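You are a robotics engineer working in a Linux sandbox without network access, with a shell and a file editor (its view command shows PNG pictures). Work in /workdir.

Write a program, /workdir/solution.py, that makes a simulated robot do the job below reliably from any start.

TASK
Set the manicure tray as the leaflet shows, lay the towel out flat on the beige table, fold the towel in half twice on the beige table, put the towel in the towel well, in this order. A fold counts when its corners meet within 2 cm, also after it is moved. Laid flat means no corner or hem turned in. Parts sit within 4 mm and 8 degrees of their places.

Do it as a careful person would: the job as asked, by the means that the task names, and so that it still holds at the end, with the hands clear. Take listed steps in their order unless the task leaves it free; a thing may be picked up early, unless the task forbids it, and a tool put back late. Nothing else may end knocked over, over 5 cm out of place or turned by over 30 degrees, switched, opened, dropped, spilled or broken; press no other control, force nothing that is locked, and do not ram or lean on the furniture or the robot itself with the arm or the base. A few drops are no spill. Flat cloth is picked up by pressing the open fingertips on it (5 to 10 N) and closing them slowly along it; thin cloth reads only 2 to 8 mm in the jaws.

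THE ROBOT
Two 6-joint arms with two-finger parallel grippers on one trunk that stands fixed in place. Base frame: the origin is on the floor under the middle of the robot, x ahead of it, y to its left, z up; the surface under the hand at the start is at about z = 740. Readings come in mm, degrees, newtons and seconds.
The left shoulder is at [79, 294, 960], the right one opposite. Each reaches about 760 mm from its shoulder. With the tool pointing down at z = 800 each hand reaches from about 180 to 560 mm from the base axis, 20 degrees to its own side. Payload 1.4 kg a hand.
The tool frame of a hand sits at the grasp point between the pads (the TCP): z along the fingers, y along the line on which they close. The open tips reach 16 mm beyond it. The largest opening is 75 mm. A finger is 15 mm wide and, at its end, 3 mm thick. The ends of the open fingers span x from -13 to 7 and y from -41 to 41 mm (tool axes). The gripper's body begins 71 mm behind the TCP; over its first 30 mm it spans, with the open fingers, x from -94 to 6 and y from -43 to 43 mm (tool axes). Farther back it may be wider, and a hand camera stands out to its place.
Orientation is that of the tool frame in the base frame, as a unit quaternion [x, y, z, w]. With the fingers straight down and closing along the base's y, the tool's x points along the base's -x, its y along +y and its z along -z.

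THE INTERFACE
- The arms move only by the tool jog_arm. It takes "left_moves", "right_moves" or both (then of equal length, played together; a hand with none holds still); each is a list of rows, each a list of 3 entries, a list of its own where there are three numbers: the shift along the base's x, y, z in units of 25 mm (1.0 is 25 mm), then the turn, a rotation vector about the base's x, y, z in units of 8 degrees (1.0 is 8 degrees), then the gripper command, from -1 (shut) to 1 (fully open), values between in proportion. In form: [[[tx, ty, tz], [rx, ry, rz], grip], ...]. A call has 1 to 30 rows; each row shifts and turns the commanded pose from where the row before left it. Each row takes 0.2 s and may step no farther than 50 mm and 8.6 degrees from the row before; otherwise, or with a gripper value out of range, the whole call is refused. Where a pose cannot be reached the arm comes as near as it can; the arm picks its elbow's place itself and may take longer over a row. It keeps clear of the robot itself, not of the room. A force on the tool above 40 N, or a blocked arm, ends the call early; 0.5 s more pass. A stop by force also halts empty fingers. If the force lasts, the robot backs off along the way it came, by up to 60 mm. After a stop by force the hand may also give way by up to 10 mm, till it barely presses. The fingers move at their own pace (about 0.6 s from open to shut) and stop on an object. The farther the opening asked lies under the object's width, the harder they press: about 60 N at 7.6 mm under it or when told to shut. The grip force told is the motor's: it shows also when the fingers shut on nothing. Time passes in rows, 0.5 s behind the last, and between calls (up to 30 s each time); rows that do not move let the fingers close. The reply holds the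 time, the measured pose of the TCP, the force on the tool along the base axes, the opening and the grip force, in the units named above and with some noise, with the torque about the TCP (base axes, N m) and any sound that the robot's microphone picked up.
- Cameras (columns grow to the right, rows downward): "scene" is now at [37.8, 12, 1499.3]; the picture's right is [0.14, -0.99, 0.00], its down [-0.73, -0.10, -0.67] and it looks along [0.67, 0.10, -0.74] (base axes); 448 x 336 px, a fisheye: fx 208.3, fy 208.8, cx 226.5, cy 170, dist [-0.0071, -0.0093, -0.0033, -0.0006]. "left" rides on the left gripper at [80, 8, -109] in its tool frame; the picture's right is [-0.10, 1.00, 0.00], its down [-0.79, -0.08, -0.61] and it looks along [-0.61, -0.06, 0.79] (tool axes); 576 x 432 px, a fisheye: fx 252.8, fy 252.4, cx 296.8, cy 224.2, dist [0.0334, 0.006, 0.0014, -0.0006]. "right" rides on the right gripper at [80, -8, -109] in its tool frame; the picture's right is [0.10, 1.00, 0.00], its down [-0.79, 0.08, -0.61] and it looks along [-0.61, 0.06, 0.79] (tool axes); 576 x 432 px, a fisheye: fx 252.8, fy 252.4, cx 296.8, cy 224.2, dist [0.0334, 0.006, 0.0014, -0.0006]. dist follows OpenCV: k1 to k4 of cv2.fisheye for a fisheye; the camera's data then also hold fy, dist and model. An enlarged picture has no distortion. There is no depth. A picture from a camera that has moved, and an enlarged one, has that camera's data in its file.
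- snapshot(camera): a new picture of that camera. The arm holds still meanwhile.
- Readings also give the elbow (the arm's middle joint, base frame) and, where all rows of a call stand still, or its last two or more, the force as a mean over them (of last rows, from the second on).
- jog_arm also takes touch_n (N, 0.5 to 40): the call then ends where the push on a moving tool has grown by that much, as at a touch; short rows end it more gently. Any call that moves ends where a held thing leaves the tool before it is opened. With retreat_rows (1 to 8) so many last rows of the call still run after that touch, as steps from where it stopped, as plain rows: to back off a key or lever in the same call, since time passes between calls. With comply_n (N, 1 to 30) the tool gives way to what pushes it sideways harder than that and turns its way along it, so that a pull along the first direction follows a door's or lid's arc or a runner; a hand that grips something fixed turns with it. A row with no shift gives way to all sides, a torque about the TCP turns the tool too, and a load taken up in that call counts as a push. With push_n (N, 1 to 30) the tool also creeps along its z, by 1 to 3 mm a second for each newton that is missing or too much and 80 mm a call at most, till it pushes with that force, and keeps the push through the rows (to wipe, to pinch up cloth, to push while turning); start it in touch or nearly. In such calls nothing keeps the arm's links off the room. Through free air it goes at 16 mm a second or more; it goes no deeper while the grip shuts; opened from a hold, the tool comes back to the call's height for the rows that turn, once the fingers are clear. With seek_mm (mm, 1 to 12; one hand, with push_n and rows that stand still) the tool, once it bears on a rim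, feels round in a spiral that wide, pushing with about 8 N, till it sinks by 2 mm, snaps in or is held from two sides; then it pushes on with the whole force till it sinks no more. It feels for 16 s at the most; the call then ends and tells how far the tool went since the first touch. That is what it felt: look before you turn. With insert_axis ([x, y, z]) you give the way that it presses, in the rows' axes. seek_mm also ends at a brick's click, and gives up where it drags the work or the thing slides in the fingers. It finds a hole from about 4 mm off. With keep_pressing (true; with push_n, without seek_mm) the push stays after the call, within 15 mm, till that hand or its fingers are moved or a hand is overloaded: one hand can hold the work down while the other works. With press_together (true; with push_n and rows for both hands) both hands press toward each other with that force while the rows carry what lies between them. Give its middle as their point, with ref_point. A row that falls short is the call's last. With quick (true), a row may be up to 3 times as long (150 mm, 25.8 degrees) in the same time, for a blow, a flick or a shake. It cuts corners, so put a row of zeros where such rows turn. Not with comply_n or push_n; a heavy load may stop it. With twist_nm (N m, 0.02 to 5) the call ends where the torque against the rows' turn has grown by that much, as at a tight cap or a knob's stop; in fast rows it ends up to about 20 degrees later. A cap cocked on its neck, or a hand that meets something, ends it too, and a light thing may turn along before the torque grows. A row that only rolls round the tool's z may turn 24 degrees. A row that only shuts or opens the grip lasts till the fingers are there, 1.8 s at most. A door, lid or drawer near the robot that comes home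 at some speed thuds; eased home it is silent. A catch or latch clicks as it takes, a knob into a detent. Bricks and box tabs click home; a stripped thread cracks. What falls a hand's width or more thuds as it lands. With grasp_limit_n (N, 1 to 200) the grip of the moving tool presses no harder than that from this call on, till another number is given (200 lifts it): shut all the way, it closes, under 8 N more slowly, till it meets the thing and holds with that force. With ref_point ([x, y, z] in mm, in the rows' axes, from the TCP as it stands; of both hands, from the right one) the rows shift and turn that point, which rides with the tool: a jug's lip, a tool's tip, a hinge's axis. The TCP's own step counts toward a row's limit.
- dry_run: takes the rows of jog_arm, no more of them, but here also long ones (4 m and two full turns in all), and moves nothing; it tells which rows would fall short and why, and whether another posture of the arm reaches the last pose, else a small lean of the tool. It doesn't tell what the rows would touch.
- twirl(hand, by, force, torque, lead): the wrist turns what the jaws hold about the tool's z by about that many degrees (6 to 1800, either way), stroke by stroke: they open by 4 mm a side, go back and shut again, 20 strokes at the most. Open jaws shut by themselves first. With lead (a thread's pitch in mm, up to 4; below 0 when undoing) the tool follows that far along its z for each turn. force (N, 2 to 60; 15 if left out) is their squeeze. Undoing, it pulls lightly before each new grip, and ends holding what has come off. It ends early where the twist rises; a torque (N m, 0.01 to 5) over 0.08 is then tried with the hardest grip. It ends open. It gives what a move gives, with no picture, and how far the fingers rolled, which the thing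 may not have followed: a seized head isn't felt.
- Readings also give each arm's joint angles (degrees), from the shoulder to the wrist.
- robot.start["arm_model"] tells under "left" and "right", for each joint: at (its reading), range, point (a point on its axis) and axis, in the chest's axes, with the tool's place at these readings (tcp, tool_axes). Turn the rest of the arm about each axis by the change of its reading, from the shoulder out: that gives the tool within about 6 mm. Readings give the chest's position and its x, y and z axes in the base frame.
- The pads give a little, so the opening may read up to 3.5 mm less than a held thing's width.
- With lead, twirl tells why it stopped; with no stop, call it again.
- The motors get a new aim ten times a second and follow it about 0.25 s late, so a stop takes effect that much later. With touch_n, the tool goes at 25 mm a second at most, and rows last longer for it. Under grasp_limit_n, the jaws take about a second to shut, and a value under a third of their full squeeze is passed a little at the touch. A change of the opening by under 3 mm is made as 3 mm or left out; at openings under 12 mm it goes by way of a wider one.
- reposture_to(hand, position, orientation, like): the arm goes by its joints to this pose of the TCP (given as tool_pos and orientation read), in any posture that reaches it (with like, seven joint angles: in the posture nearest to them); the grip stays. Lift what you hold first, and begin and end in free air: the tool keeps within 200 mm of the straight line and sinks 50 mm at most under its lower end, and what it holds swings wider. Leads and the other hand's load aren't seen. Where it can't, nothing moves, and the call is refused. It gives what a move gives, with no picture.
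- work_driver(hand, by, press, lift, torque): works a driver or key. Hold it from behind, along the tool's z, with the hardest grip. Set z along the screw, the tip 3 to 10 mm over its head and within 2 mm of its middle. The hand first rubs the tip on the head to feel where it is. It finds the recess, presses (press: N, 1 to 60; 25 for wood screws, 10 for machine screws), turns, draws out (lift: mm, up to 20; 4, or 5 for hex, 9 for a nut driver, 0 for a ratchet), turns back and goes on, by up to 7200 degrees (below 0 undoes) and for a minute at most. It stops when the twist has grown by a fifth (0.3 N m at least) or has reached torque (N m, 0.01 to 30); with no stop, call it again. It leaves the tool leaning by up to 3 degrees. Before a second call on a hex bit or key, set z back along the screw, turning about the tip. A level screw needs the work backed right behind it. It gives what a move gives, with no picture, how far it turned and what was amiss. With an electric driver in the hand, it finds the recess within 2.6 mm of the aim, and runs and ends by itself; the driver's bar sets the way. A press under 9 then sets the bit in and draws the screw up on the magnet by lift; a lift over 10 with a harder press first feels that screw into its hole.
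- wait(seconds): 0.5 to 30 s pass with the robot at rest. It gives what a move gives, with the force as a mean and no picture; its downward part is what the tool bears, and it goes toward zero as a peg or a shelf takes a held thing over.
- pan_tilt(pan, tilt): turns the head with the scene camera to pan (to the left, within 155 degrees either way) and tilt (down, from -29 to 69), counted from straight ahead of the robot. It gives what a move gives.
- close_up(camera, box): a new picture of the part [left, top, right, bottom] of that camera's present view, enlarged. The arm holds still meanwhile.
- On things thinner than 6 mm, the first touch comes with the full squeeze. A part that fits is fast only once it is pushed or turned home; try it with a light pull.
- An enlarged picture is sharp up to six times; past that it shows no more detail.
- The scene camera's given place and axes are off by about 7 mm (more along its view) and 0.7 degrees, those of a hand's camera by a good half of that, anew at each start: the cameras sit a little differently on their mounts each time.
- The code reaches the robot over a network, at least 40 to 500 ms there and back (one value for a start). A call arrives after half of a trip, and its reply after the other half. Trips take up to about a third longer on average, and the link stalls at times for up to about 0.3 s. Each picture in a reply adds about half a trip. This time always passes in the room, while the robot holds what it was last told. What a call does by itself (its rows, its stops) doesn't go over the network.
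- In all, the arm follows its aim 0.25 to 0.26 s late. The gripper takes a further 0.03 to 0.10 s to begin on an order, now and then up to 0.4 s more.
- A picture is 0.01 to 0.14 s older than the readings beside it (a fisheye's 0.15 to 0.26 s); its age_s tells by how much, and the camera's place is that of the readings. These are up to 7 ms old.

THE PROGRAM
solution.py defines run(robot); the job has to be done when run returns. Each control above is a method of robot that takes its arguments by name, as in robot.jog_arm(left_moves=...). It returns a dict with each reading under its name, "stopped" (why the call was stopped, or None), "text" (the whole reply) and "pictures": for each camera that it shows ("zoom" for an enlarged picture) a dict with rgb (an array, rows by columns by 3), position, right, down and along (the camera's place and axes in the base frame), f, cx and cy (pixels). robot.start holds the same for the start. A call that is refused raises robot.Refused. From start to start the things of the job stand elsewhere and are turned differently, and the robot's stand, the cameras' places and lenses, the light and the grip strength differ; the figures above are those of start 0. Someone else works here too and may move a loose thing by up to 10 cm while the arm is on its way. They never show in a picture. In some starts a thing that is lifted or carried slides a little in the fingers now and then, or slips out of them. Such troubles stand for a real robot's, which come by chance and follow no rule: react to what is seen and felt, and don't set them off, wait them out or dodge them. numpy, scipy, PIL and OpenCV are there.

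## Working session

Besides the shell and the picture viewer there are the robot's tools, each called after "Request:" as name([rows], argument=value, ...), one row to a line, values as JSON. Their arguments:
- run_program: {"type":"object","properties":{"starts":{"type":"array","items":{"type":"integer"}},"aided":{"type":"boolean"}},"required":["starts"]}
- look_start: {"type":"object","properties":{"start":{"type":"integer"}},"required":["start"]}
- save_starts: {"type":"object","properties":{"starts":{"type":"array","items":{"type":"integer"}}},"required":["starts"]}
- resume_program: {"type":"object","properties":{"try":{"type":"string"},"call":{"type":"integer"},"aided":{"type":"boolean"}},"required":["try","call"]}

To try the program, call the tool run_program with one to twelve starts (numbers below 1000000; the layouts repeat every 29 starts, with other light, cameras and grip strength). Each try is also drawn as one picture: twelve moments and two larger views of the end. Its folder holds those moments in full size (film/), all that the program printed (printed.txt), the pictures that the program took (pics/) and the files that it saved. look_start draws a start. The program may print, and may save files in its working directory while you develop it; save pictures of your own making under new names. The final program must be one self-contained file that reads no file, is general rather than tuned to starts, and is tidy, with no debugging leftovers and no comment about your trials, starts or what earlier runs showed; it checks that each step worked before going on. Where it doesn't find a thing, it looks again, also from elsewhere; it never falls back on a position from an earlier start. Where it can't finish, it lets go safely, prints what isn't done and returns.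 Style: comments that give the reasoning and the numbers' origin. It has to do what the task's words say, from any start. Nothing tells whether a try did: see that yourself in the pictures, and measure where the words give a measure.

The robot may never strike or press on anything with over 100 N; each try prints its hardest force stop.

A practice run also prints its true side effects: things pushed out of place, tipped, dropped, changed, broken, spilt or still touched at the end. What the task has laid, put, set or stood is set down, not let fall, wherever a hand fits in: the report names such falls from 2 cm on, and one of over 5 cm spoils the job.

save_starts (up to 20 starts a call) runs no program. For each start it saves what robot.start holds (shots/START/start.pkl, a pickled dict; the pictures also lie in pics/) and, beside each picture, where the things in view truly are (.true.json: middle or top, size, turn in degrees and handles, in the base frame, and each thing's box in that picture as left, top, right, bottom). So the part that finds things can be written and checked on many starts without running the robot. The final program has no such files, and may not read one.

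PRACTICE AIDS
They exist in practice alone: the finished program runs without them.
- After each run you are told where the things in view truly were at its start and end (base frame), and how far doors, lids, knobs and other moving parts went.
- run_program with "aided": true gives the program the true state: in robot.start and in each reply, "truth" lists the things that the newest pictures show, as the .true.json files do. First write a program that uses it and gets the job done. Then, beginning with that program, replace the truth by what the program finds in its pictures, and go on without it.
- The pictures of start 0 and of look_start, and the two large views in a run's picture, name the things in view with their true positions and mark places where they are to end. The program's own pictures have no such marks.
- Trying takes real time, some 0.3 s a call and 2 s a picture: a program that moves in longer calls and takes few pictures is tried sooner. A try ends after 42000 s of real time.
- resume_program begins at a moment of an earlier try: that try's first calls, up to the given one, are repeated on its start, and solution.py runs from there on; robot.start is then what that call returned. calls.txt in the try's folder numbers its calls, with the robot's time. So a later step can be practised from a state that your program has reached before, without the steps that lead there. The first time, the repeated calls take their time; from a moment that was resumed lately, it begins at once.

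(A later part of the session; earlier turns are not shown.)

View /workdir/v/m.png

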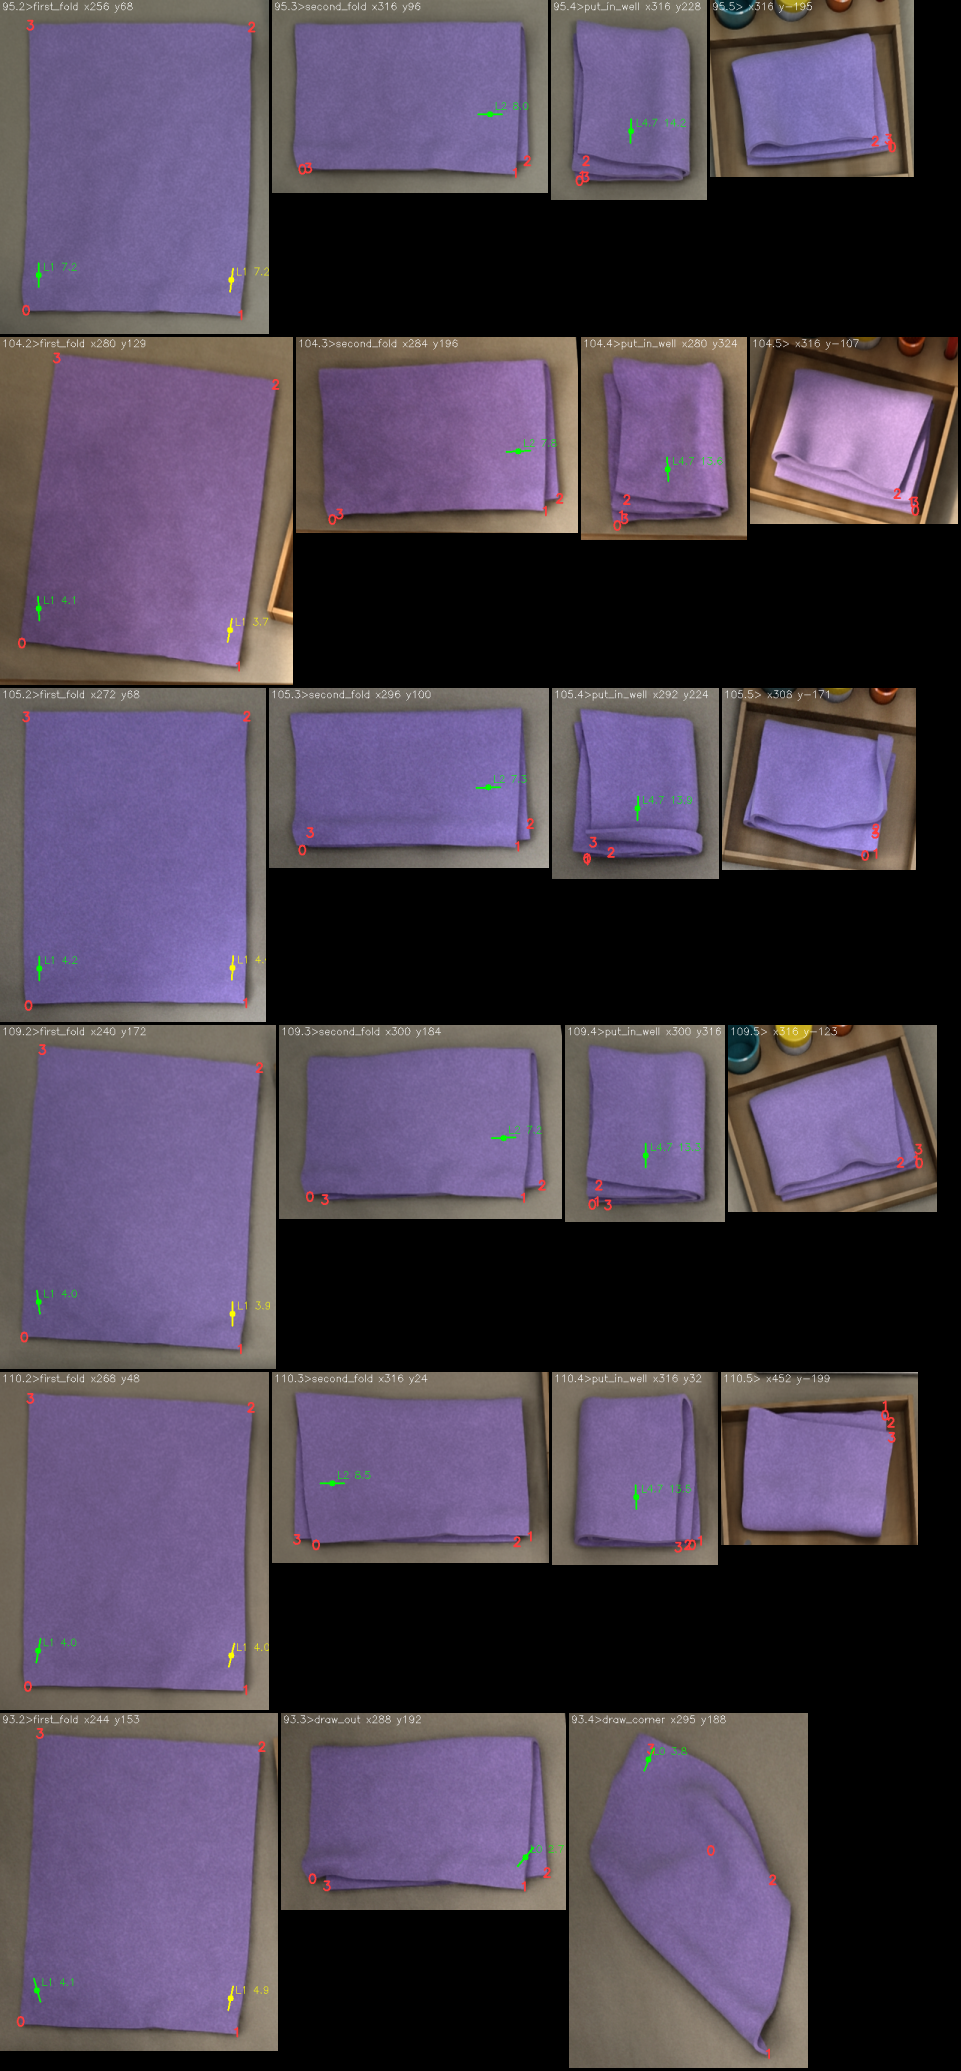

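```bash
cd /workdir; wc -l src/*.py; cat src/o_fold.py
```

```text
   124 src/a_geom.py
    49 src/b_cam.py
    61 src/c_edges.py
   127 src/d_tray.py
   287 src/e_arm.py
   214 src/f_room.py
   265 src/g_rig.py
   218 src/h_part.py
   192 src/i_find.py
   538 src/j_set.py
   259 src/m_cloth.py
   431 src/n_towel.py
   146 src/o_fold.py
    27 src/z_main.py
  2938 total


# Outlines (length and width) between which the corners of a fold can meet within 2 cm. True
# folds measure 172 by 268 and 180 by 140, with the layers' thickness and the tubes at the creases.
FOLDED = {1: ((160, 255), (186, 286)), 2: ((160, 122), (198, 158))}
INNER_SHIFT, EDGE_DEPTH = 10.0, 44.0


class Folding:
    """Folds the flat towel twice and puts it in the well.

    Each flap is let go a little above the layer under it: there the pinched loop springs
    open freely, while on the cloth it would stay as a wave or drag that layer along."""

    def __init__(self, setting):
        self.setting, self.rig, self.towel = setting, setting.rig, Towel(setting.rig)
        self.hands, self.arm = self.towel.hands, self.towel.left
        self.folds = 0
        self.tray = self.well = self.to_holes = self.side = self.site = None

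    def follow_tray(self):
        """Looks whether the tray is still in its place, and lays the work out anew if it is not."""
        self.rig.rest_both()
        with contextlib.suppress(Trouble):
            self.setting.follow_tray()
        if self.tray is None or np.abs(wrap(self.rig.tray - self.tray)).max() > 8:
            self.tray, self.towel.site = self.rig.tray, self.towel.choose_site()
            self.side, self.site = self.choose_site()
        R, p = tray_pose(self.rig.tray)
        self.well, self.to_holes = (p + R @ at(WELL_CENTRE, 0))[:2], R[:2, 1]

    def edge_hold(self, side, middle, ahead, length, width):
        """Where the second fold takes the left edge (side 1) or the right one: both layers, near its middle."""
        outward = side * left_of(ahead)
        return middle + (70 - length / 2) * ahead + (width / 2 - EDGE_DEPTH) * outward, -outward, EDGE_DEPTH + 14, 2, 10

    def choose_site(self):
        """The side at which the second fold starts, and a site with room for that even if the towel lands 12 mm off."""
        best = np.inf, 1, self.towel.site
        for cost, site in sites(self.rig, 210):
            for side in (1, -1):
                total = cost + 0.5 * max(290 - site.origin[0], 0)
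                for off in (12, 0):
                    ways = total < best[0] and self.hands.pinches(self.arm, *self.edge_hold(side, site.at(100, 130 + side * off), site.ahead, 172, 266))
                    total += 0.12 * ways[0].cost if ways else 50 if off else np.inf
                best = min(best, (total, side, site), key=lambda choice: choice[0])
        return best[1:]

    def is_folded(self, outline, times):
        sizes, (low, high) = outline.rectangle()[2], FOLDED[times]
        return (sizes > low).all() and (sizes < high).all() and outline.area > 0.86 * sizes.prod()

    def beyond_well(self, outline):
        """By how many mm the outline passes the well's rim."""
        return (np.abs((outline.points - self.well) @ np.c_[left_of(self.to_holes), self.to_holes]) - WELL_HALF).max()

    def first_fold(self, hem):
        """Hangs the towel from its near hem, lays its lower half down, and brings the held hem back to the free one."""
        towel, site = self.towel, self.site
        towel.take_hem(hem)
        towel.carry_hem(hem, [(40, HANG + 45), (-10, HANG + 45)], 24, still=4, site=site)
        # The way goes a little too far at first, so that the free hem is drawn out flat.
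        towel.carry_hem(hem, [(0, HANG + 10), (120, HANG - 45), (225, 122), (205, 132)], 14, 1, site=site)
        # The left upper arm may hide the free hem's left corner, so the hem is followed from the right one.
        outline = towel.see()
        corner = outline.end(-site.ahead - site.left)
        side = outline.stretch(corner.index - 220, corner.index - 15)
        across = unit(side[:60].mean(0) - side[-60:].mean(0))
        if not corner.crisp or np.ptp(side @ left_of(across)) > 9 or across @ site.left < 0.95:
            towel.lay_down(hem, HANG)
            raise Trouble("the free hem has not come down flat")
        # In the second fold the inner layer needs 20 mm less cloth, so it is laid toward the side that stays.
        origin = side.mean(0) + ((corner.xy - side.mean(0)) @ across - 2 - self.side * INNER_SHIFT - 4) * across
        landed = Site(origin, -left_of(across))
        towel.carry_hem(hem, [(166, 130), (104, 86), (DEPTH - 6, DROP)], 10, 1, site=landed)
        self.hands.settle()
        self.hands.let_go({arm: -landed.ahead for arm in hem.holds})

    def second_fold(self, outline):
        """Takes both layers at a side edge, near their corners, and lays them over on the other edge."""
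        middle, ahead, (length, width) = outline.sides()
        hold = self.edge_hold(self.side, middle, ahead, length, width)
        outward, reach = -hold[1], width / 2 - EDGE_DEPTH
        near = hold[0] - reach * outward
        self.hands.take(self.arm, *hold, check=self.towel.still_there)
        short = 16 - 7 * self.side
        # Up and down at about 45 degrees the flap hangs slack and pulls at nothing.
        way = [(0.8 * reach, 0, 30), (0, 0, reach + 14), (short - 6 - 0.55 * reach, 0, 0.45 * reach + 30), (short - reach, 0, 44)]
        self.hands.carry({self.arm: [at(near + s * outward + k * ahead, TABLE_Z + z) for s, k, z in way]}, 10, {self.arm: -outward}, 2)
        self.hands.settle()
        self.hands.let_go({self.arm: -outward})

    def put_in_well(self, outline):
        """Carries the towel by its four hems, which keeps them in place, and draws it in over a rim so that it trails."""
        arm, hands, floor = self.arm, self.hands, TABLE_Z + TRAY_FLOOR
        middle, ahead, (length, _) = outline.rectangle()
        hold, hang, lengthwise = length / 2 - 58, length - 58, left_of(self.to_holes)
        pinch = hands.take(arm, middle - hold * ahead, ahead, 73.0, 4.7, 10, check=self.towel.still_there)
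        over = middle + (0.6 * hang - hold) * ahead
        hands.carry({arm: [at(middle + (10 - hold) * ahead, TABLE_Z + 50), at(over, TABLE_Z + hang + 15), at(over, 1000)]}, 14, {arm: ahead}, 2)
        for lead in sorted((lengthwise, -lengthwise), key=lambda way: abs(wrap(pinch.closing(-way) - 90 - arm.heading(self.well)))):
            way = [at(self.well + (hold + s) * lead, z) for s, z in
                   ((-200, 1000), (-200, floor + hang + 50), (-130, floor + 125), (-55, floor + 72), (0, floor + 36))]
            try:
                hands.carry({arm: way}, 12, {arm: -lead}, 2, exact=True)
                return hands.let_go({arm: lead})
            except NoWay:
                continue
        hands.carry({arm: [at(over, TABLE_Z + hang + 50), at(middle - (hold + 20) * ahead, TABLE_Z + 36)]}, 12, {arm: ahead}, 2)
        hands.let_go({arm: -ahead})
        raise Trouble("the hand finds no way into the well")

    def choose(self, outline, done):
        """The next step, and with what."""
        towel = self.towel
        if self.folds and self.is_folded(outline, self.folds) and done[-4:] != [None] * 4:
            return self.second_fold if self.folds == 1 else self.put_in_well, (outline,)
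        step, arguments = towel.next_step(outline, done, self.folds > 0)
        self.folds = 0
        if step == towel.lay_flat and towel.is_flat(outline) and towel.plan_hem(*arguments, self.site):
            return self.first_fold, arguments
        return step, arguments

    def finish(self):
        """Looks, and takes the step that what it sees calls for, till the towel is in the well."""
        towel, done = self.towel, []
        for _ in range(45):
            try:
                if done[-1:] == [self.put_in_well]:
                    if self.beyond_well(towel.look(TABLE_Z + 22)) < 12:
                        return
                    raise Trouble("it lies over the well's rim")
                self.follow_tray()
                step, arguments = self.choose(towel.look(), done)
                towel.last = step.__name__
                step(*arguments)
                done.append(step)
                self.folds += step in (self.first_fold, self.second_fold)
            except Trouble as trouble:
                print("Towel:", trouble)
                done.append(None)
                with contextlib.suppress(Trouble):
                    towel.put_down()
            if self.hands.held:
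                raise Trouble("the towel cannot be laid down again")
        raise Trouble("the towel would not lie flat and fold")
```

```bash
cd /workdir; cat src/n_towel.py
```

```text
TOWEL_LONG, TOWEL_SHORT = 332.0, 260.0
DEPTH, INSET = 40.0, 15.0                       # a corner is pinned this far behind its hem and from its side
HANG = TOWEL_LONG - DEPTH
# Let go from this height, a pinched loop springs open; on the table it would stay as a wave or roll under.
DROP = 34.0
LEFT_SHOULDER, RIGHT_SHOULDER = np.array([60.0, 300.0]), np.array([60.0, -300.0])


class Outline:
    """The towel's outline on the table, in mm, with its pointed places."""

    def __init__(self, points):
        self.points = points                    # 1 mm apart, anticlockwise
        self.area = abs(cv2.contourArea(points.astype(np.float32)))
        self.middle = points.mean(0)

    def angles(self, span):
        """The inner angle at each point between the points span mm before and after it."""
        back, on = np.roll(self.points, span, 0) - self.points, np.roll(self.points, -span, 0) - self.points
        return np.degrees(np.arctan2(on[:, 0] * back[:, 1] - on[:, 1] * back[:, 0], (on * back).sum(1))) % 360

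    def tips(self):
        sharp = self.angles(6) + self.angles(10) + self.angles(18)
        least = sharp == ndimage.minimum_filter1d(sharp, 41, mode="wrap")
        return [Tip(self, k) for k in np.nonzero(least & (self.angles(10) < 140))[0]]

    def end(self, way):
        """The tip that lies farthest that way; a sharp one may lie 30 mm short of a blunt one."""
        return max(self.tips() + [Tip(self, (self.points @ way).argmax())], key=lambda tip: tip.xy @ way + 30 * (tip.angle < 110))

    def nearest(self, xy):
        return np.linalg.norm(self.points - xy, axis=1).argmin()

    def edge_hold(self, k):
        """A hold on a straight side, where one layer lies or two."""
        inward = left_of(unit(self.points[(k + 25) % len(self.points)] - self.points[k - 25]))
        return self.points[k] + DEPTH * inward, inward, DEPTH + 14, 1.5, 20

    def stretch(self, first, last):
        """The points from one index on to another."""
        return self.points[np.arange(first, first + (last - first) % len(self.points) + 1) % len(self.points)]

    def bow(self, first, last):
        """How far the outline from one tip on to another strays from the straight line."""
        return np.abs((self.stretch(first.index, last.index) - first.xy) @ left_of(unit(last.xy - first.xy))).max()

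    def rectangle(self):
        """Middle, the axis nearest to the base's x, and the sizes along and across it."""
        middle, sizes, turn = cv2.minAreaRect(self.points.astype(np.float32))
        swap = abs(wrap(turn, 180)) > 45
        return np.array(middle), rz(wrap(turn, 90))[:2, 0], np.array(sizes[::-1] if swap else sizes)

    def sides(self):
        """Like rectangle, but with the left and right sides as they run in the near half: the tube at a crease stands
        15 mm high, and so seems to jut out."""
        middle, ahead, (length, _) = self.rectangle()
        u, v = ((self.points - middle) @ np.c_[ahead, left_of(ahead)]).T
        left, right = (np.median(v[(np.abs(u + length / 4 - 8) < length / 4 - 8) & (v * side > 40)]) for side in (1, -1))
        return middle + (left + right) / 2 * left_of(ahead), ahead, np.array([length, left - right])


class Tip:
    """A pointed place on an outline. It is crisp if two straight hems meet there squarely."""

    def __init__(self, outline, index):
        self.index, self.xy = index, outline.points[index]
        before, after = outline.stretch(index - 45, index - 8), outline.stretch(index + 8, index + 45)
        self.inward = unit(unit(before[20] - self.xy) + unit(after[-21] - self.xy))
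        if self.inward @ left_of(after[0] - before[-1]) < 0:
            self.inward = -self.inward
        self.hems = ways = unit(before[:10].mean(0) - before[-10:].mean(0)), unit(after[-10:].mean(0) - after[:10].mean(0))
        self.angle = math.degrees(math.acos(np.clip(ways[0] @ ways[1], -1, 1)))
        blunt = max(abs((self.xy - side.mean(0)) @ left_of(way)) for side, way in zip((before, after), ways))
        self.crisp = bool(abs(self.angle - 90) < 17 and blunt < 5)

    def holds(self):
        """Holds that close across the tip, where it is wider than the open jaws."""
        return [(mm, self.xy + mm * self.inward, left_of(self.inward), 46.0, 0, 90) for mm in (32, 50)]


class Hem:
    """Two corners, in the outline's order, by which the hands can hang the towel up, and the ways to hold each.

    A hold is (inset from the end, place, inward, opening, layers, give). The best ones sweep one layer up from
    the hem of a corner that lies square; the others close on a point near the tip, from any side."""

    def __init__(self, first, last):
        self.length = np.linalg.norm(last.xy - first.xy)
        along = (last.xy - first.xy) / self.length
        self.inward, self.ends = left_of(along), []
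        for tip, way, (own_way, own_inward) in ((first, along, first.hems[::-1]), (last, -along, last.hems)):
            square = [(mm, tip.xy + DEPTH * own_inward + mm * own_way, own_inward, DEPTH + 14, 1, 30) for mm in (INSET, 30, 48)]
            self.ends.append(square * int(tip.crisp and own_way @ way > 0.7)
                             + [(0.7 * hold[0], hold[1], self.inward, *hold[3:]) for hold in tip.holds()])
        # The right hand takes the end that is nearer to it.
        self.sense = 1 if np.linalg.norm(first.xy - RIGHT_SHOULDER) > np.linalg.norm(last.xy - RIGHT_SHOULDER) else -1
        self.ends = self.ends[::-self.sense]
        self.holds = self.across = self.beside = None


def begun_hem(outline):
    """The hem that runs to the left from a heap's nearest corner.

    It is followed for 195 mm, well short of its other corner, where the next hem lies
    beneath. As it may be turned under there, two layers are taken."""
    corner = outline.end(np.array([-1.0, 0.0]))
    before = np.linalg.norm(outline.stretch(corner.index + 1, corner.index)[::-1] - corner.xy, axis=1)
    end = Tip(outline, (corner.index - (before > min(195, before.max() - 5)).argmax()) % len(before))
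    hem = Hem(end, corner)
    hem.ends[int(hem.sense > 0)] = [(TOWEL_SHORT - 1.06 * hem.length, end.xy + 27 * hem.inward, hem.inward, 56.0, 2, 30)]
    return hem


def hems_from(outline, corner):
    """The hems from a known corner to the crisp tips that point at it, the shortest first."""
    tips = [tip for tip in outline.tips() if tip.crisp and 190 < np.linalg.norm(tip.xy - corner.xy) < TOWEL_LONG + 20
            and max(way @ unit(corner.xy - tip.xy) for way in tip.hems) > 0.8]
    hems = [Hem(tip, corner) if tip.inward @ left_of(corner.xy - tip.xy) > 0 else Hem(corner, tip) for tip in tips]
    return sorted(hems, key=lambda hem: hem.length)


def whole_hems(outline):
    """The short hems that show from corner to corner, the nearest first. A wavy one is up to 28 mm shorter."""
    tips = [tip for tip in outline.tips() if tip.crisp]
    hems = [Hem(a, b) for a in tips for b in tips if -28 < np.linalg.norm(a.xy - b.xy) - TOWEL_SHORT < 22
            and outline.bow(a, b) < 22 and a.hems[1] @ unit(b.xy - a.xy) > 0.85 and b.hems[0] @ unit(a.xy - b.xy) > 0.85]
    return sorted(hems, key=lambda hem: -hem.inward[0])


class Site:
    """A place for the flat towel: its near right corner, and the ways along and across it."""

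    def __init__(self, origin, ahead):
        self.origin, self.ahead, self.left = np.array(origin), np.array(ahead), left_of(ahead)

    def at(self, along, across):
        return self.origin + along * self.ahead + across * self.left

    def reach(self, radius):
        """How far along the right hem the right hand gets, within this radius of its shoulder."""
        d = self.at(0, INSET) - RIGHT_SHOULDER
        return math.sqrt(max(radius ** 2 - (d @ self.left) ** 2, 0.0)) - d @ self.ahead


def sites(rig, length):
    """Sites between the tray and the wall with their costs, the best first.

    They are turned so that the right hand reaches along all of one: it gets 740 mm from its
    shoulder in the air, and 650 mm on the table."""
    x, y, turn = combinations(np.arange(230, 365, 10.0), np.arange(0, 340, 8.0), np.arange(-20, 11, 5.0))
    axes, origin = rz(turn), np.c_[x, y, np.full(len(x), CLOTH_Z)]

    def place(along, across):
        return origin + along * axes[..., 0] + across * axes[..., 1]

    border = np.array([place(u, 0) for u in range(0, length + 1, 30)] + [place(u, v) for u in (0, length) for v in range(0, 261, 52)])
    things = np.min([solid.distance(border) for name, solid in rig.room.solids.items() if name != "wall"], (0, 1))
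    front, wall = border[..., 0].min(0) - rig.front, rig.side - border[..., 1].max(0)
    short = [(740 - np.linalg.norm(place(length, INSET)[:, :2] - RIGHT_SHOULDER, axis=1), 1.0), (things - 30, 0.4), (front - 28, 0.5),
             (630 - np.linalg.norm(place(DEPTH, INSET)[:, :2] - RIGHT_SHOULDER, axis=1), 2.0), (wall - 50, np.where(x < rig.front + 215, 1.0, 0.3)),
             (things - 10, 20.0), (front - 12, 5.0), (wall - 10, 5.0), (x - 245, 0.3), (-turn, 0.5 * (length > TOWEL_LONG))]
    cost = 0.3 * np.abs(turn) + 0.05 * x + 0.01 * y - sum(weight * np.minimum(room, 0) for room, weight in short)
    return [(cost[k], Site(origin[k, :2], axes[k, :2, 0])) for k in np.argsort(cost)[:200]]


class Towel:
    def __init__(self, rig):
        self.rig, self.hands = rig, ClothHands(rig)
        self.left, self.right = rig.arms["left"], rig.arms["right"]
        self.site = self.patch = self.plan = None

    def choose_site(self):
        """A site at which both hands can take the near corners, even if these land 15 mm off."""
        best = np.inf, None
        for cost, site in sites(self.rig, 360):
            for arm, across in ((self.right, INSET), (self.left, TOWEL_SHORT - INSET)):
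                for along, off in ((DEPTH - 15, -8), (DEPTH + 15, 15)):
                    ways = cost < best[0] and self.hands.pinches(arm, site.at(along, across + off), site.ahead, DEPTH + 14, 1, 30)
                    cost += 0.1 * ways[0].cost if ways else 40
            best = min(best, (cost, site), key=lambda choice: choice[0])
        return best[1]

    @staticmethod
    def purple(rgb, table):
        c = log_colour(rgb) - table
        return np.minimum(c[..., 2] - c[..., 1], 3 * (c[..., 0] - c[..., 1]) + 0.3)

    def look(self, z=CLOTH_Z - 1):
        self.rig.rest_both()
        return self.rig.look_round(lambda: self.see(z))

    def rough_plan(self):
        return Plan(self.rig.overview(), (100, -700), (950, 640), CLOTH_Z, 4.0)

    def see(self, z=CLOTH_Z - 1):
        rig, plan = self.rig, self.rough_plan()
        self.patch = self.purple(plan.rgb, rig.table_colour()) > 0.25
        rough = self.outline(plan, rig.table_colour()).points
        low, high = rough.min(0) - 25, rough.max(0) + 25
        view = rig.close_view(np.array([[x, y, CLOTH_Z] for x in (low[0], high[0]) for y in (low[1], high[1])]), 0)
        self.plan = Plan(view, low, high, z, 0.7)
        return self.outline(self.plan, rig.table_colour())

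    def still_there(self):
        """Raises if over 15 square cm of purple now show more than 16 mm from where it was seen."""
        now = self.purple(self.rough_plan().rgb, self.rig.table_colour()) > 0.4
        if (ndimage.binary_opening(now, iterations=2) & ~ndimage.binary_dilation(self.patch, iterations=4)).sum() > 95:
            raise Trouble("the towel has been moved")

    def outline(self, plan, table):
        """The outline of the largest purple patch, drawn half way between its colour and the table's."""
        score = cv2.GaussianBlur(self.purple(plan.rgb, table) * plan.seen, (0, 0), 0.8)
        level = 0.5 * np.median(score[score > 0.3]) if (score > 0.3).any() else 1.0
        rings = cv2.findContours((score > level).astype(np.uint8), cv2.RETR_EXTERNAL, cv2.CHAIN_APPROX_NONE)[0]
        ring = max(rings, key=cv2.contourArea, default=None)
        if ring is None or cv2.contourArea(ring) * plan.mm ** 2 < 2000:
            raise Trouble("the towel is not in view")
        ring = ring[:, 0] if cv2.contourArea(ring, oriented=True) > 0 else ring[::-1, 0]
        ring = ndimage.gaussian_filter1d(plan.to_mm(ring), 1.2, axis=0, mode="wrap")
        along = np.r_[0, np.cumsum(np.linalg.norm(np.diff(np.vstack([ring, ring[:1]]), axis=0), axis=1))]
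        return Outline(np.array([np.interp(np.arange(0, along[-1]), along[:-1], c, period=along[-1]) for c in ring.T]).T)

    def is_flat(self, outline):
        sizes = np.sort(outline.rectangle()[2])
        return (sum(tip.crisp for tip in outline.tips()) == 4 and outline.area > 0.92 * sizes.prod()
                and outline.area > 0.955 * TOWEL_LONG * TOWEL_SHORT)

    def plan_hem(self, hem, site=None):
        """Picks a hold for each hand such that both fit at once; tells whether there is such a pair."""
        site, hands = site or self.site, self.hands
        goals = [(site.at(150, across), hem.sense * site.ahead) for across in (INSET, TOWEL_SHORT - INSET)]
        best = np.inf
        for right_inset, *right in hem.ends[0]:
            # The best pinch at each pitch: the steeper ones leave the left hand more room.
            for pinch in list({way.pitch: way for way in hands.pinches(self.right, *right, goals[0])[::-1]}.values())[::-1]:
                joints = [self.right.inverse(*pose) for pose in (pinch.hover(), pinch.pose(10.0))]
                centres, radii = arm_shapes(self.right, joints, pinch.opening)
                shapes = [(centres[:, k], radii + 3) for k in (0, 1)]
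                for left_inset, *left in hem.ends[1]:
                    # Each mm of cloth that hangs beyond a hand counts like one of crowding.
                    cost = pinch.cost + 2 * (right_inset + left_inset) + 60 * ((not right[3]) + (not left[3]))
                    ways = hands.pinches(self.left, *left, goals[1], shapes) if cost + 8 < best else []
                    if ways and cost + ways[0].cost < best:
                        best, hem.beside = cost + ways[0].cost, shapes
                        hem.holds = {self.right: (*right, goals[0]), self.left: (*left, goals[1])}
                        hem.across = {self.right: right_inset, self.left: TOWEL_SHORT + 4 - left_inset}
        return best < np.inf

    def take_hem(self, hem):
        self.hands.take(self.left, *hem.holds[self.left], hem.beside, self.still_there)
        self.hands.take(self.right, *hem.holds[self.right], check=self.still_there)
        self.hands.carry({arm: [self.hands.holding(arm) + 60 * UP] for arm in hem.holds}, 22)

    def carry_hem(self, hem, way, step, level=0, still=2, site=None):
        """Both hands take the held hem through points given as (along the site, height)."""
        site = site or self.site
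        ways = {arm: np.array([at(site.at(along, hem.across[arm]), TABLE_Z + height)
                               for along, height in way]) for arm in (self.right, self.left)}
        # High up, the left hand has to pass the window sill.
        high = (ways[self.left][:, 2] > 900) & (ways[self.left][:, 0] < self.rig.front + 290)
        ways[self.left][high, 1] = np.minimum(ways[self.left][high, 1], self.rig.side - 66)
        self.hands.carry(ways, step, {arm: hem.sense * site.ahead for arm in ways}, level, still)

    def lay_down(self, hem, hang):
        """Lays what hangs from both hands toward the robot, dragging it a little to smooth it."""
        far = min(hang + 95, self.site.reach(738))
        self.carry_hem(hem, [(far / 2, HANG + 55), (far, hang + 40)], 24, still=4)
        self.carry_hem(hem, [(far - 5, hang + 10), (far - 150, hang - 55), (DEPTH + 60, 70), (DEPTH + 2, DROP)], 16, 1)
        self.hands.settle()
        self.hands.let_go({self.right: -self.site.ahead, self.left: -self.site.ahead})

    def lay_flat(self, hem):
        self.take_hem(hem)
        self.lay_down(hem, HANG)

    def lay_across(self, hem):
        """Hangs the towel from any two corners and lays it down: then a hem runs ahead from the right one."""
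        self.take_hem(hem)
        span = np.linalg.norm(self.hands.holding(self.left) - self.hands.holding(self.right))
        hem.across = {self.right: 25.0, self.left: min(35 + span, max(self.rig.side - 60 - self.site.origin[1], 245))}
        self.lay_down(hem, 265.0)

    def turn_over(self, hem):
        """Hangs the towel from a short hem and lays it away from the robot: the free hem comes to lie near.

        The way falls slowly at first, so that the free hem trails and is not overrun."""
        self.take_hem(hem)
        self.carry_hem(hem, [(40, HANG + 60), (-20, HANG + 60)], 24, still=4)
        far, end = min(HANG + 20, self.site.reach(730)), min(HANG + 20, self.site.reach(675))
        self.carry_hem(hem, [(-10, HANG + 25), (180, HANG - 50), (far, max(60, HANG + 60 - far)), (end, 16)], 16, 1)
        self.hands.let_go({self.right: self.site.ahead, self.left: self.site.ahead}, 40.0)

    def pull(self, hold, way, turn):
        """The left hand drags the towel along the table by one hold, and turns with it."""
        arm, inward = self.left, rz(turn)[:2, :2] @ hold[1]
        self.hands.take(arm, *hold, check=self.still_there)
        start = self.hands.holding(arm)[:2]
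        self.hands.carry({arm: [at(start + 15 * unit(way), TABLE_Z + 22), at(start + way, TABLE_Z + DROP)]}, 14, {arm: inward}, 1)
        self.hands.let_go({arm: -inward * (hold[3] > 0)})

    def crowding(self, points, room, front):
        """By how many mm these points (any number of sets) lack so much room to things, and to the table's front."""
        rig, raised = self.rig, np.concatenate([points, np.full_like(points[..., :1], CLOTH_Z)], -1)
        things = np.min([solid.distance(raised) for solid in rig.room.solids.values()], 0)
        return np.maximum(np.maximum(room - things, rig.front + front - points[..., 0]), 0).max(-1)

    def out_of_reach(self, ends):
        """Roughly by how many mm two hands fail to get at these pairs of points."""
        ends = np.stack([ends, ends[..., ::-1, :]])
        right, left = ends[..., 0, :], ends[..., 1, :]
        lacks = [np.linalg.norm(right - RIGHT_SHOULDER, axis=-1) - 590, np.linalg.norm(left - LEFT_SHOULDER, axis=-1) - 560,
                 255 - np.linalg.norm(left - LEFT_SHOULDER, axis=-1), 285 - ends[..., 0].min(-1),
                 2 * (np.abs(wrap(direction(left - right) - 65)) - 45)]
        return (np.maximum(lacks, 0).sum(0) + 2.5 * self.crowding(ends, 60, 55)).min(0)

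    def plan_shift(self, outline, hem):
        """The pull that brings the hem best within reach of both hands, or None.

        The towel slides as one sheet, and the point that trails is its centre of percussion."""
        ends = np.array([end[0][1] for end in hem.ends])
        gyration = np.mean(np.sum((outline.points - outline.middle) ** 2, 1)) / 2
        holds = [hold[1:] for end in hem.ends for hold in end[:2]]
        holds += [outline.edge_hold(k) for k in np.nonzero(outline.angles(45) > 160)[0][::35]]
        holds = [(hold, outline.middle - r * gyration / (r @ r)) for hold in holds for r in [hold[0] - outline.middle]]
        askew, length = combinations(np.arange(-60, 61, 10.0), np.arange(30, 201, 15.0))
        best = self.out_of_reach(ends) + 2 * self.crowding(outline.points[::20], 15, 15) - 5, None
        for hold, trailing in holds:
            lever = hold[0] - trailing
            ways = length[:, None] * (rz(askew)[:, :2, :2] @ unit(lever))
            turns = askew - 2 * np.degrees(np.arctan(np.tan(np.radians(askew / 2)) * np.exp(-length / np.linalg.norm(lever))))
            moved = (hold[0] + ways)[:, None] + (np.vstack([ends, hold[0], outline.points[::20]]) - hold[0]) @ rz(-turns)[:, :2, :2]
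            cost = (self.out_of_reach(moved[:, :2]) + self.crowding(moved[:, 2:3], 60, 45) + 2 * self.crowding(moved[:, 3:], 15, 15)
                    + np.maximum(np.linalg.norm(moved[:, 2] - LEFT_SHOULDER, axis=1) - 600, 0) + 0.06 * length + 0.1 * np.abs(askew))
            k = cost.argmin()
            ways_in = cost[k] < best[0] and self.hands.pinches(self.left, *hold)
            if ways_in and cost[k] + 0.1 * ways_in[0].cost < best[0]:
                best = cost[k] + 0.1 * ways_in[0].cost, (hold, ways[k], turns[k])
        return best[1]

    def shift(self, *pull):
        self.pull(*pull)

    def smooth(self, outline):
        """Drags a towel that is nearly flat by one short hem: waves and rolled hems behind it run out.

        It goes away from the robot if it lies near, else back to the site."""
        middle, ahead, (length, _) = outline.rectangle()
        short = self.site.at(length / 2 + 20, TOWEL_SHORT / 2) - middle
        way = short if short @ ahead < -45 else ahead * np.clip(2 * (TOWEL_LONG - length) + 60, 70, 130)
        self.pull(outline.edge_hold(outline.nearest(middle + ahead * np.sign(way @ ahead) * length / 2)), way, 0.0)

    def draw_out(self, hold):
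        """Hangs the towel from one point and lays it toward the robot. What hung lowest, and now trails, is a corner.

        The hanging cone is stiff and slants by up to 170 mm the way it lay, so the hand turns it to point ahead."""
        arm, site = self.left, self.site
        far, turned = site.at(min(400, 690 - site.origin[0]), 150), {arm: site.left}
        self.hands.take(arm, *hold, (site.at(200, 100), site.left), check=self.still_there)
        start = self.hands.holding(arm)
        self.hands.carry({arm: [start + 60 * UP, at(0.7 * start[:2] + 0.3 * far, TABLE_Z + 340), at(far, TABLE_Z + 420)]}, 26, turned, still=4)
        way = [at(far - 90 * site.ahead, TABLE_Z + 290), at(site.at(105, 65), TABLE_Z + 80), at(site.at(55, 50), TABLE_Z + 22)]
        self.hands.carry({arm: way}, 20, turned)
        self.hands.let_go({arm: -site.ahead}, 40.0, 12.0)

    def draw_corner(self, hold):
        """The same by a corner, so that the opposite corner trails."""
        self.draw_out(hold)

    def next_step(self, outline, done, folded):
        """What the towel's outline allows next, and with what; done are the steps so far, None for a failed one.

        A pinch takes all the layers under it, so only tips are pinched, and each step bares those for the next:
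        any tip, a corner, two opposite corners, the corners of a long hem, of a short one, and of the other short one."""
        last, ahead = done[-1] if done else None, self.site.ahead
        length, width = outline.rectangle()[2]
        if (outline.area > 0.8 * TOWEL_LONG * TOWEL_SHORT and length > width and not self.is_flat(outline)
                and (last == self.lay_flat or done[-2:] == [self.lay_flat, self.smooth])):
            return self.smooth, (outline,)
        hems = whole_hems(outline) * (done[-2:] != [None] * 2 and not folded)
        for hem in hems:
            if self.plan_hem(hem):
                if hem.sense > 0 and all(hold[3] for hold in hem.holds.values()) and done[-2:] != [self.lay_flat] * 2:
                    return self.lay_flat, (hem,)
                if done[-3:] != [self.turn_over] * 3:
                    return self.turn_over, (hem,)
        pull = hems and outline.area > 0.5 * TOWEL_LONG * TOWEL_SHORT and done[-3:] != [self.shift] * 3 and self.plan_shift(outline, hems[0])
        if pull:
            return self.shift, pull
        if not folded and len(done) < 3 and set(done) <= {None, self.shift}:
            hem = begun_hem(outline)
            if self.plan_hem(hem):
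                return self.turn_over, (hem,)
            # The corner is out of the right hand's reach, or lies on the tray: it trails when the hem is drawn away.
            corner, hold, goal = hem.ends[0][-1][1], hem.ends[1][0][1:], self.site.at(130, 225)
            if self.hands.pinches(self.left, *hold):
                return self.shift, (hold, goal - hold[0], wrap(direction(goal - corner) - direction(hold[0] - corner)))
        if last in (self.draw_corner, self.lay_across) and done[-3:] != [self.lay_across] * 3:
            corner = outline.end(-ahead - 0.7 * self.site.left)
            hems = hems_from(outline, corner)
            for hem in hems + [Hem(corner, outline.end(ahead))]:
                if hem.length > 190 and self.plan_hem(hem):
                    # Bowed, a long hem still spans 285 mm.
                    return self.turn_over if hem in hems and hem.length < 274 else self.lay_across, (hem,)
        tips = sorted(outline.tips(), key=lambda tip: -np.linalg.norm(tip.xy - outline.middle))
        corners = [outline.end(ahead)] * (last in (self.draw_out, self.draw_corner)) + [tip for tip in tips if tip.crisp] * (not folded)
        choices = [(step, hold) for step, some in ((self.draw_corner, corners), (self.draw_out, tips)) for tip in some
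                   for hold in [hold[1:] for hold in tip.holds() if self.hands.pinches(self.left, *hold[1:])][:1]]
        choices.append((self.draw_out, (outline.middle, self.site.left, 60.0, 0, 90)))
        # After each failed step the next hold is tried.
        failed = len(done) - max((k + 1 for k, step in enumerate(done) if step), default=0)
        step, hold = choices[failed % len(choices)]
        return step, (hold,)

    def put_down(self):
        """After a mishap: lowers what is still held on to the table, and lets go."""
        for arm in list(self.hands.held):
            if arm.opening < EMPTY:
                self.hands.let_go({arm: np.zeros(2)}, 40.0)
        held = list(self.hands.held)
        if held and max(self.hands.holding(arm)[2] for arm in held) > TABLE_Z + 40:
            if len(held) == 2:
                self.hands.let_go({held.pop(held.index(self.right)): np.zeros(2)}, 40.0)
            arm, end = held[0], self.site.at(60, 90 if held[0] is self.left else 30)
            self.rig.go_rest("right" if arm is self.left else "left")
            height = self.hands.holding(arm)[2] - TABLE_Z
            far = end + self.site.ahead * min(height, 200)
            self.hands.carry({arm: [at(far, TABLE_Z + max(height, 60)), at(end, TABLE_Z + 20)]}, 20)
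        if held:
            self.hands.let_go({arm: np.zeros(2) for arm in held}, 40.0)
```

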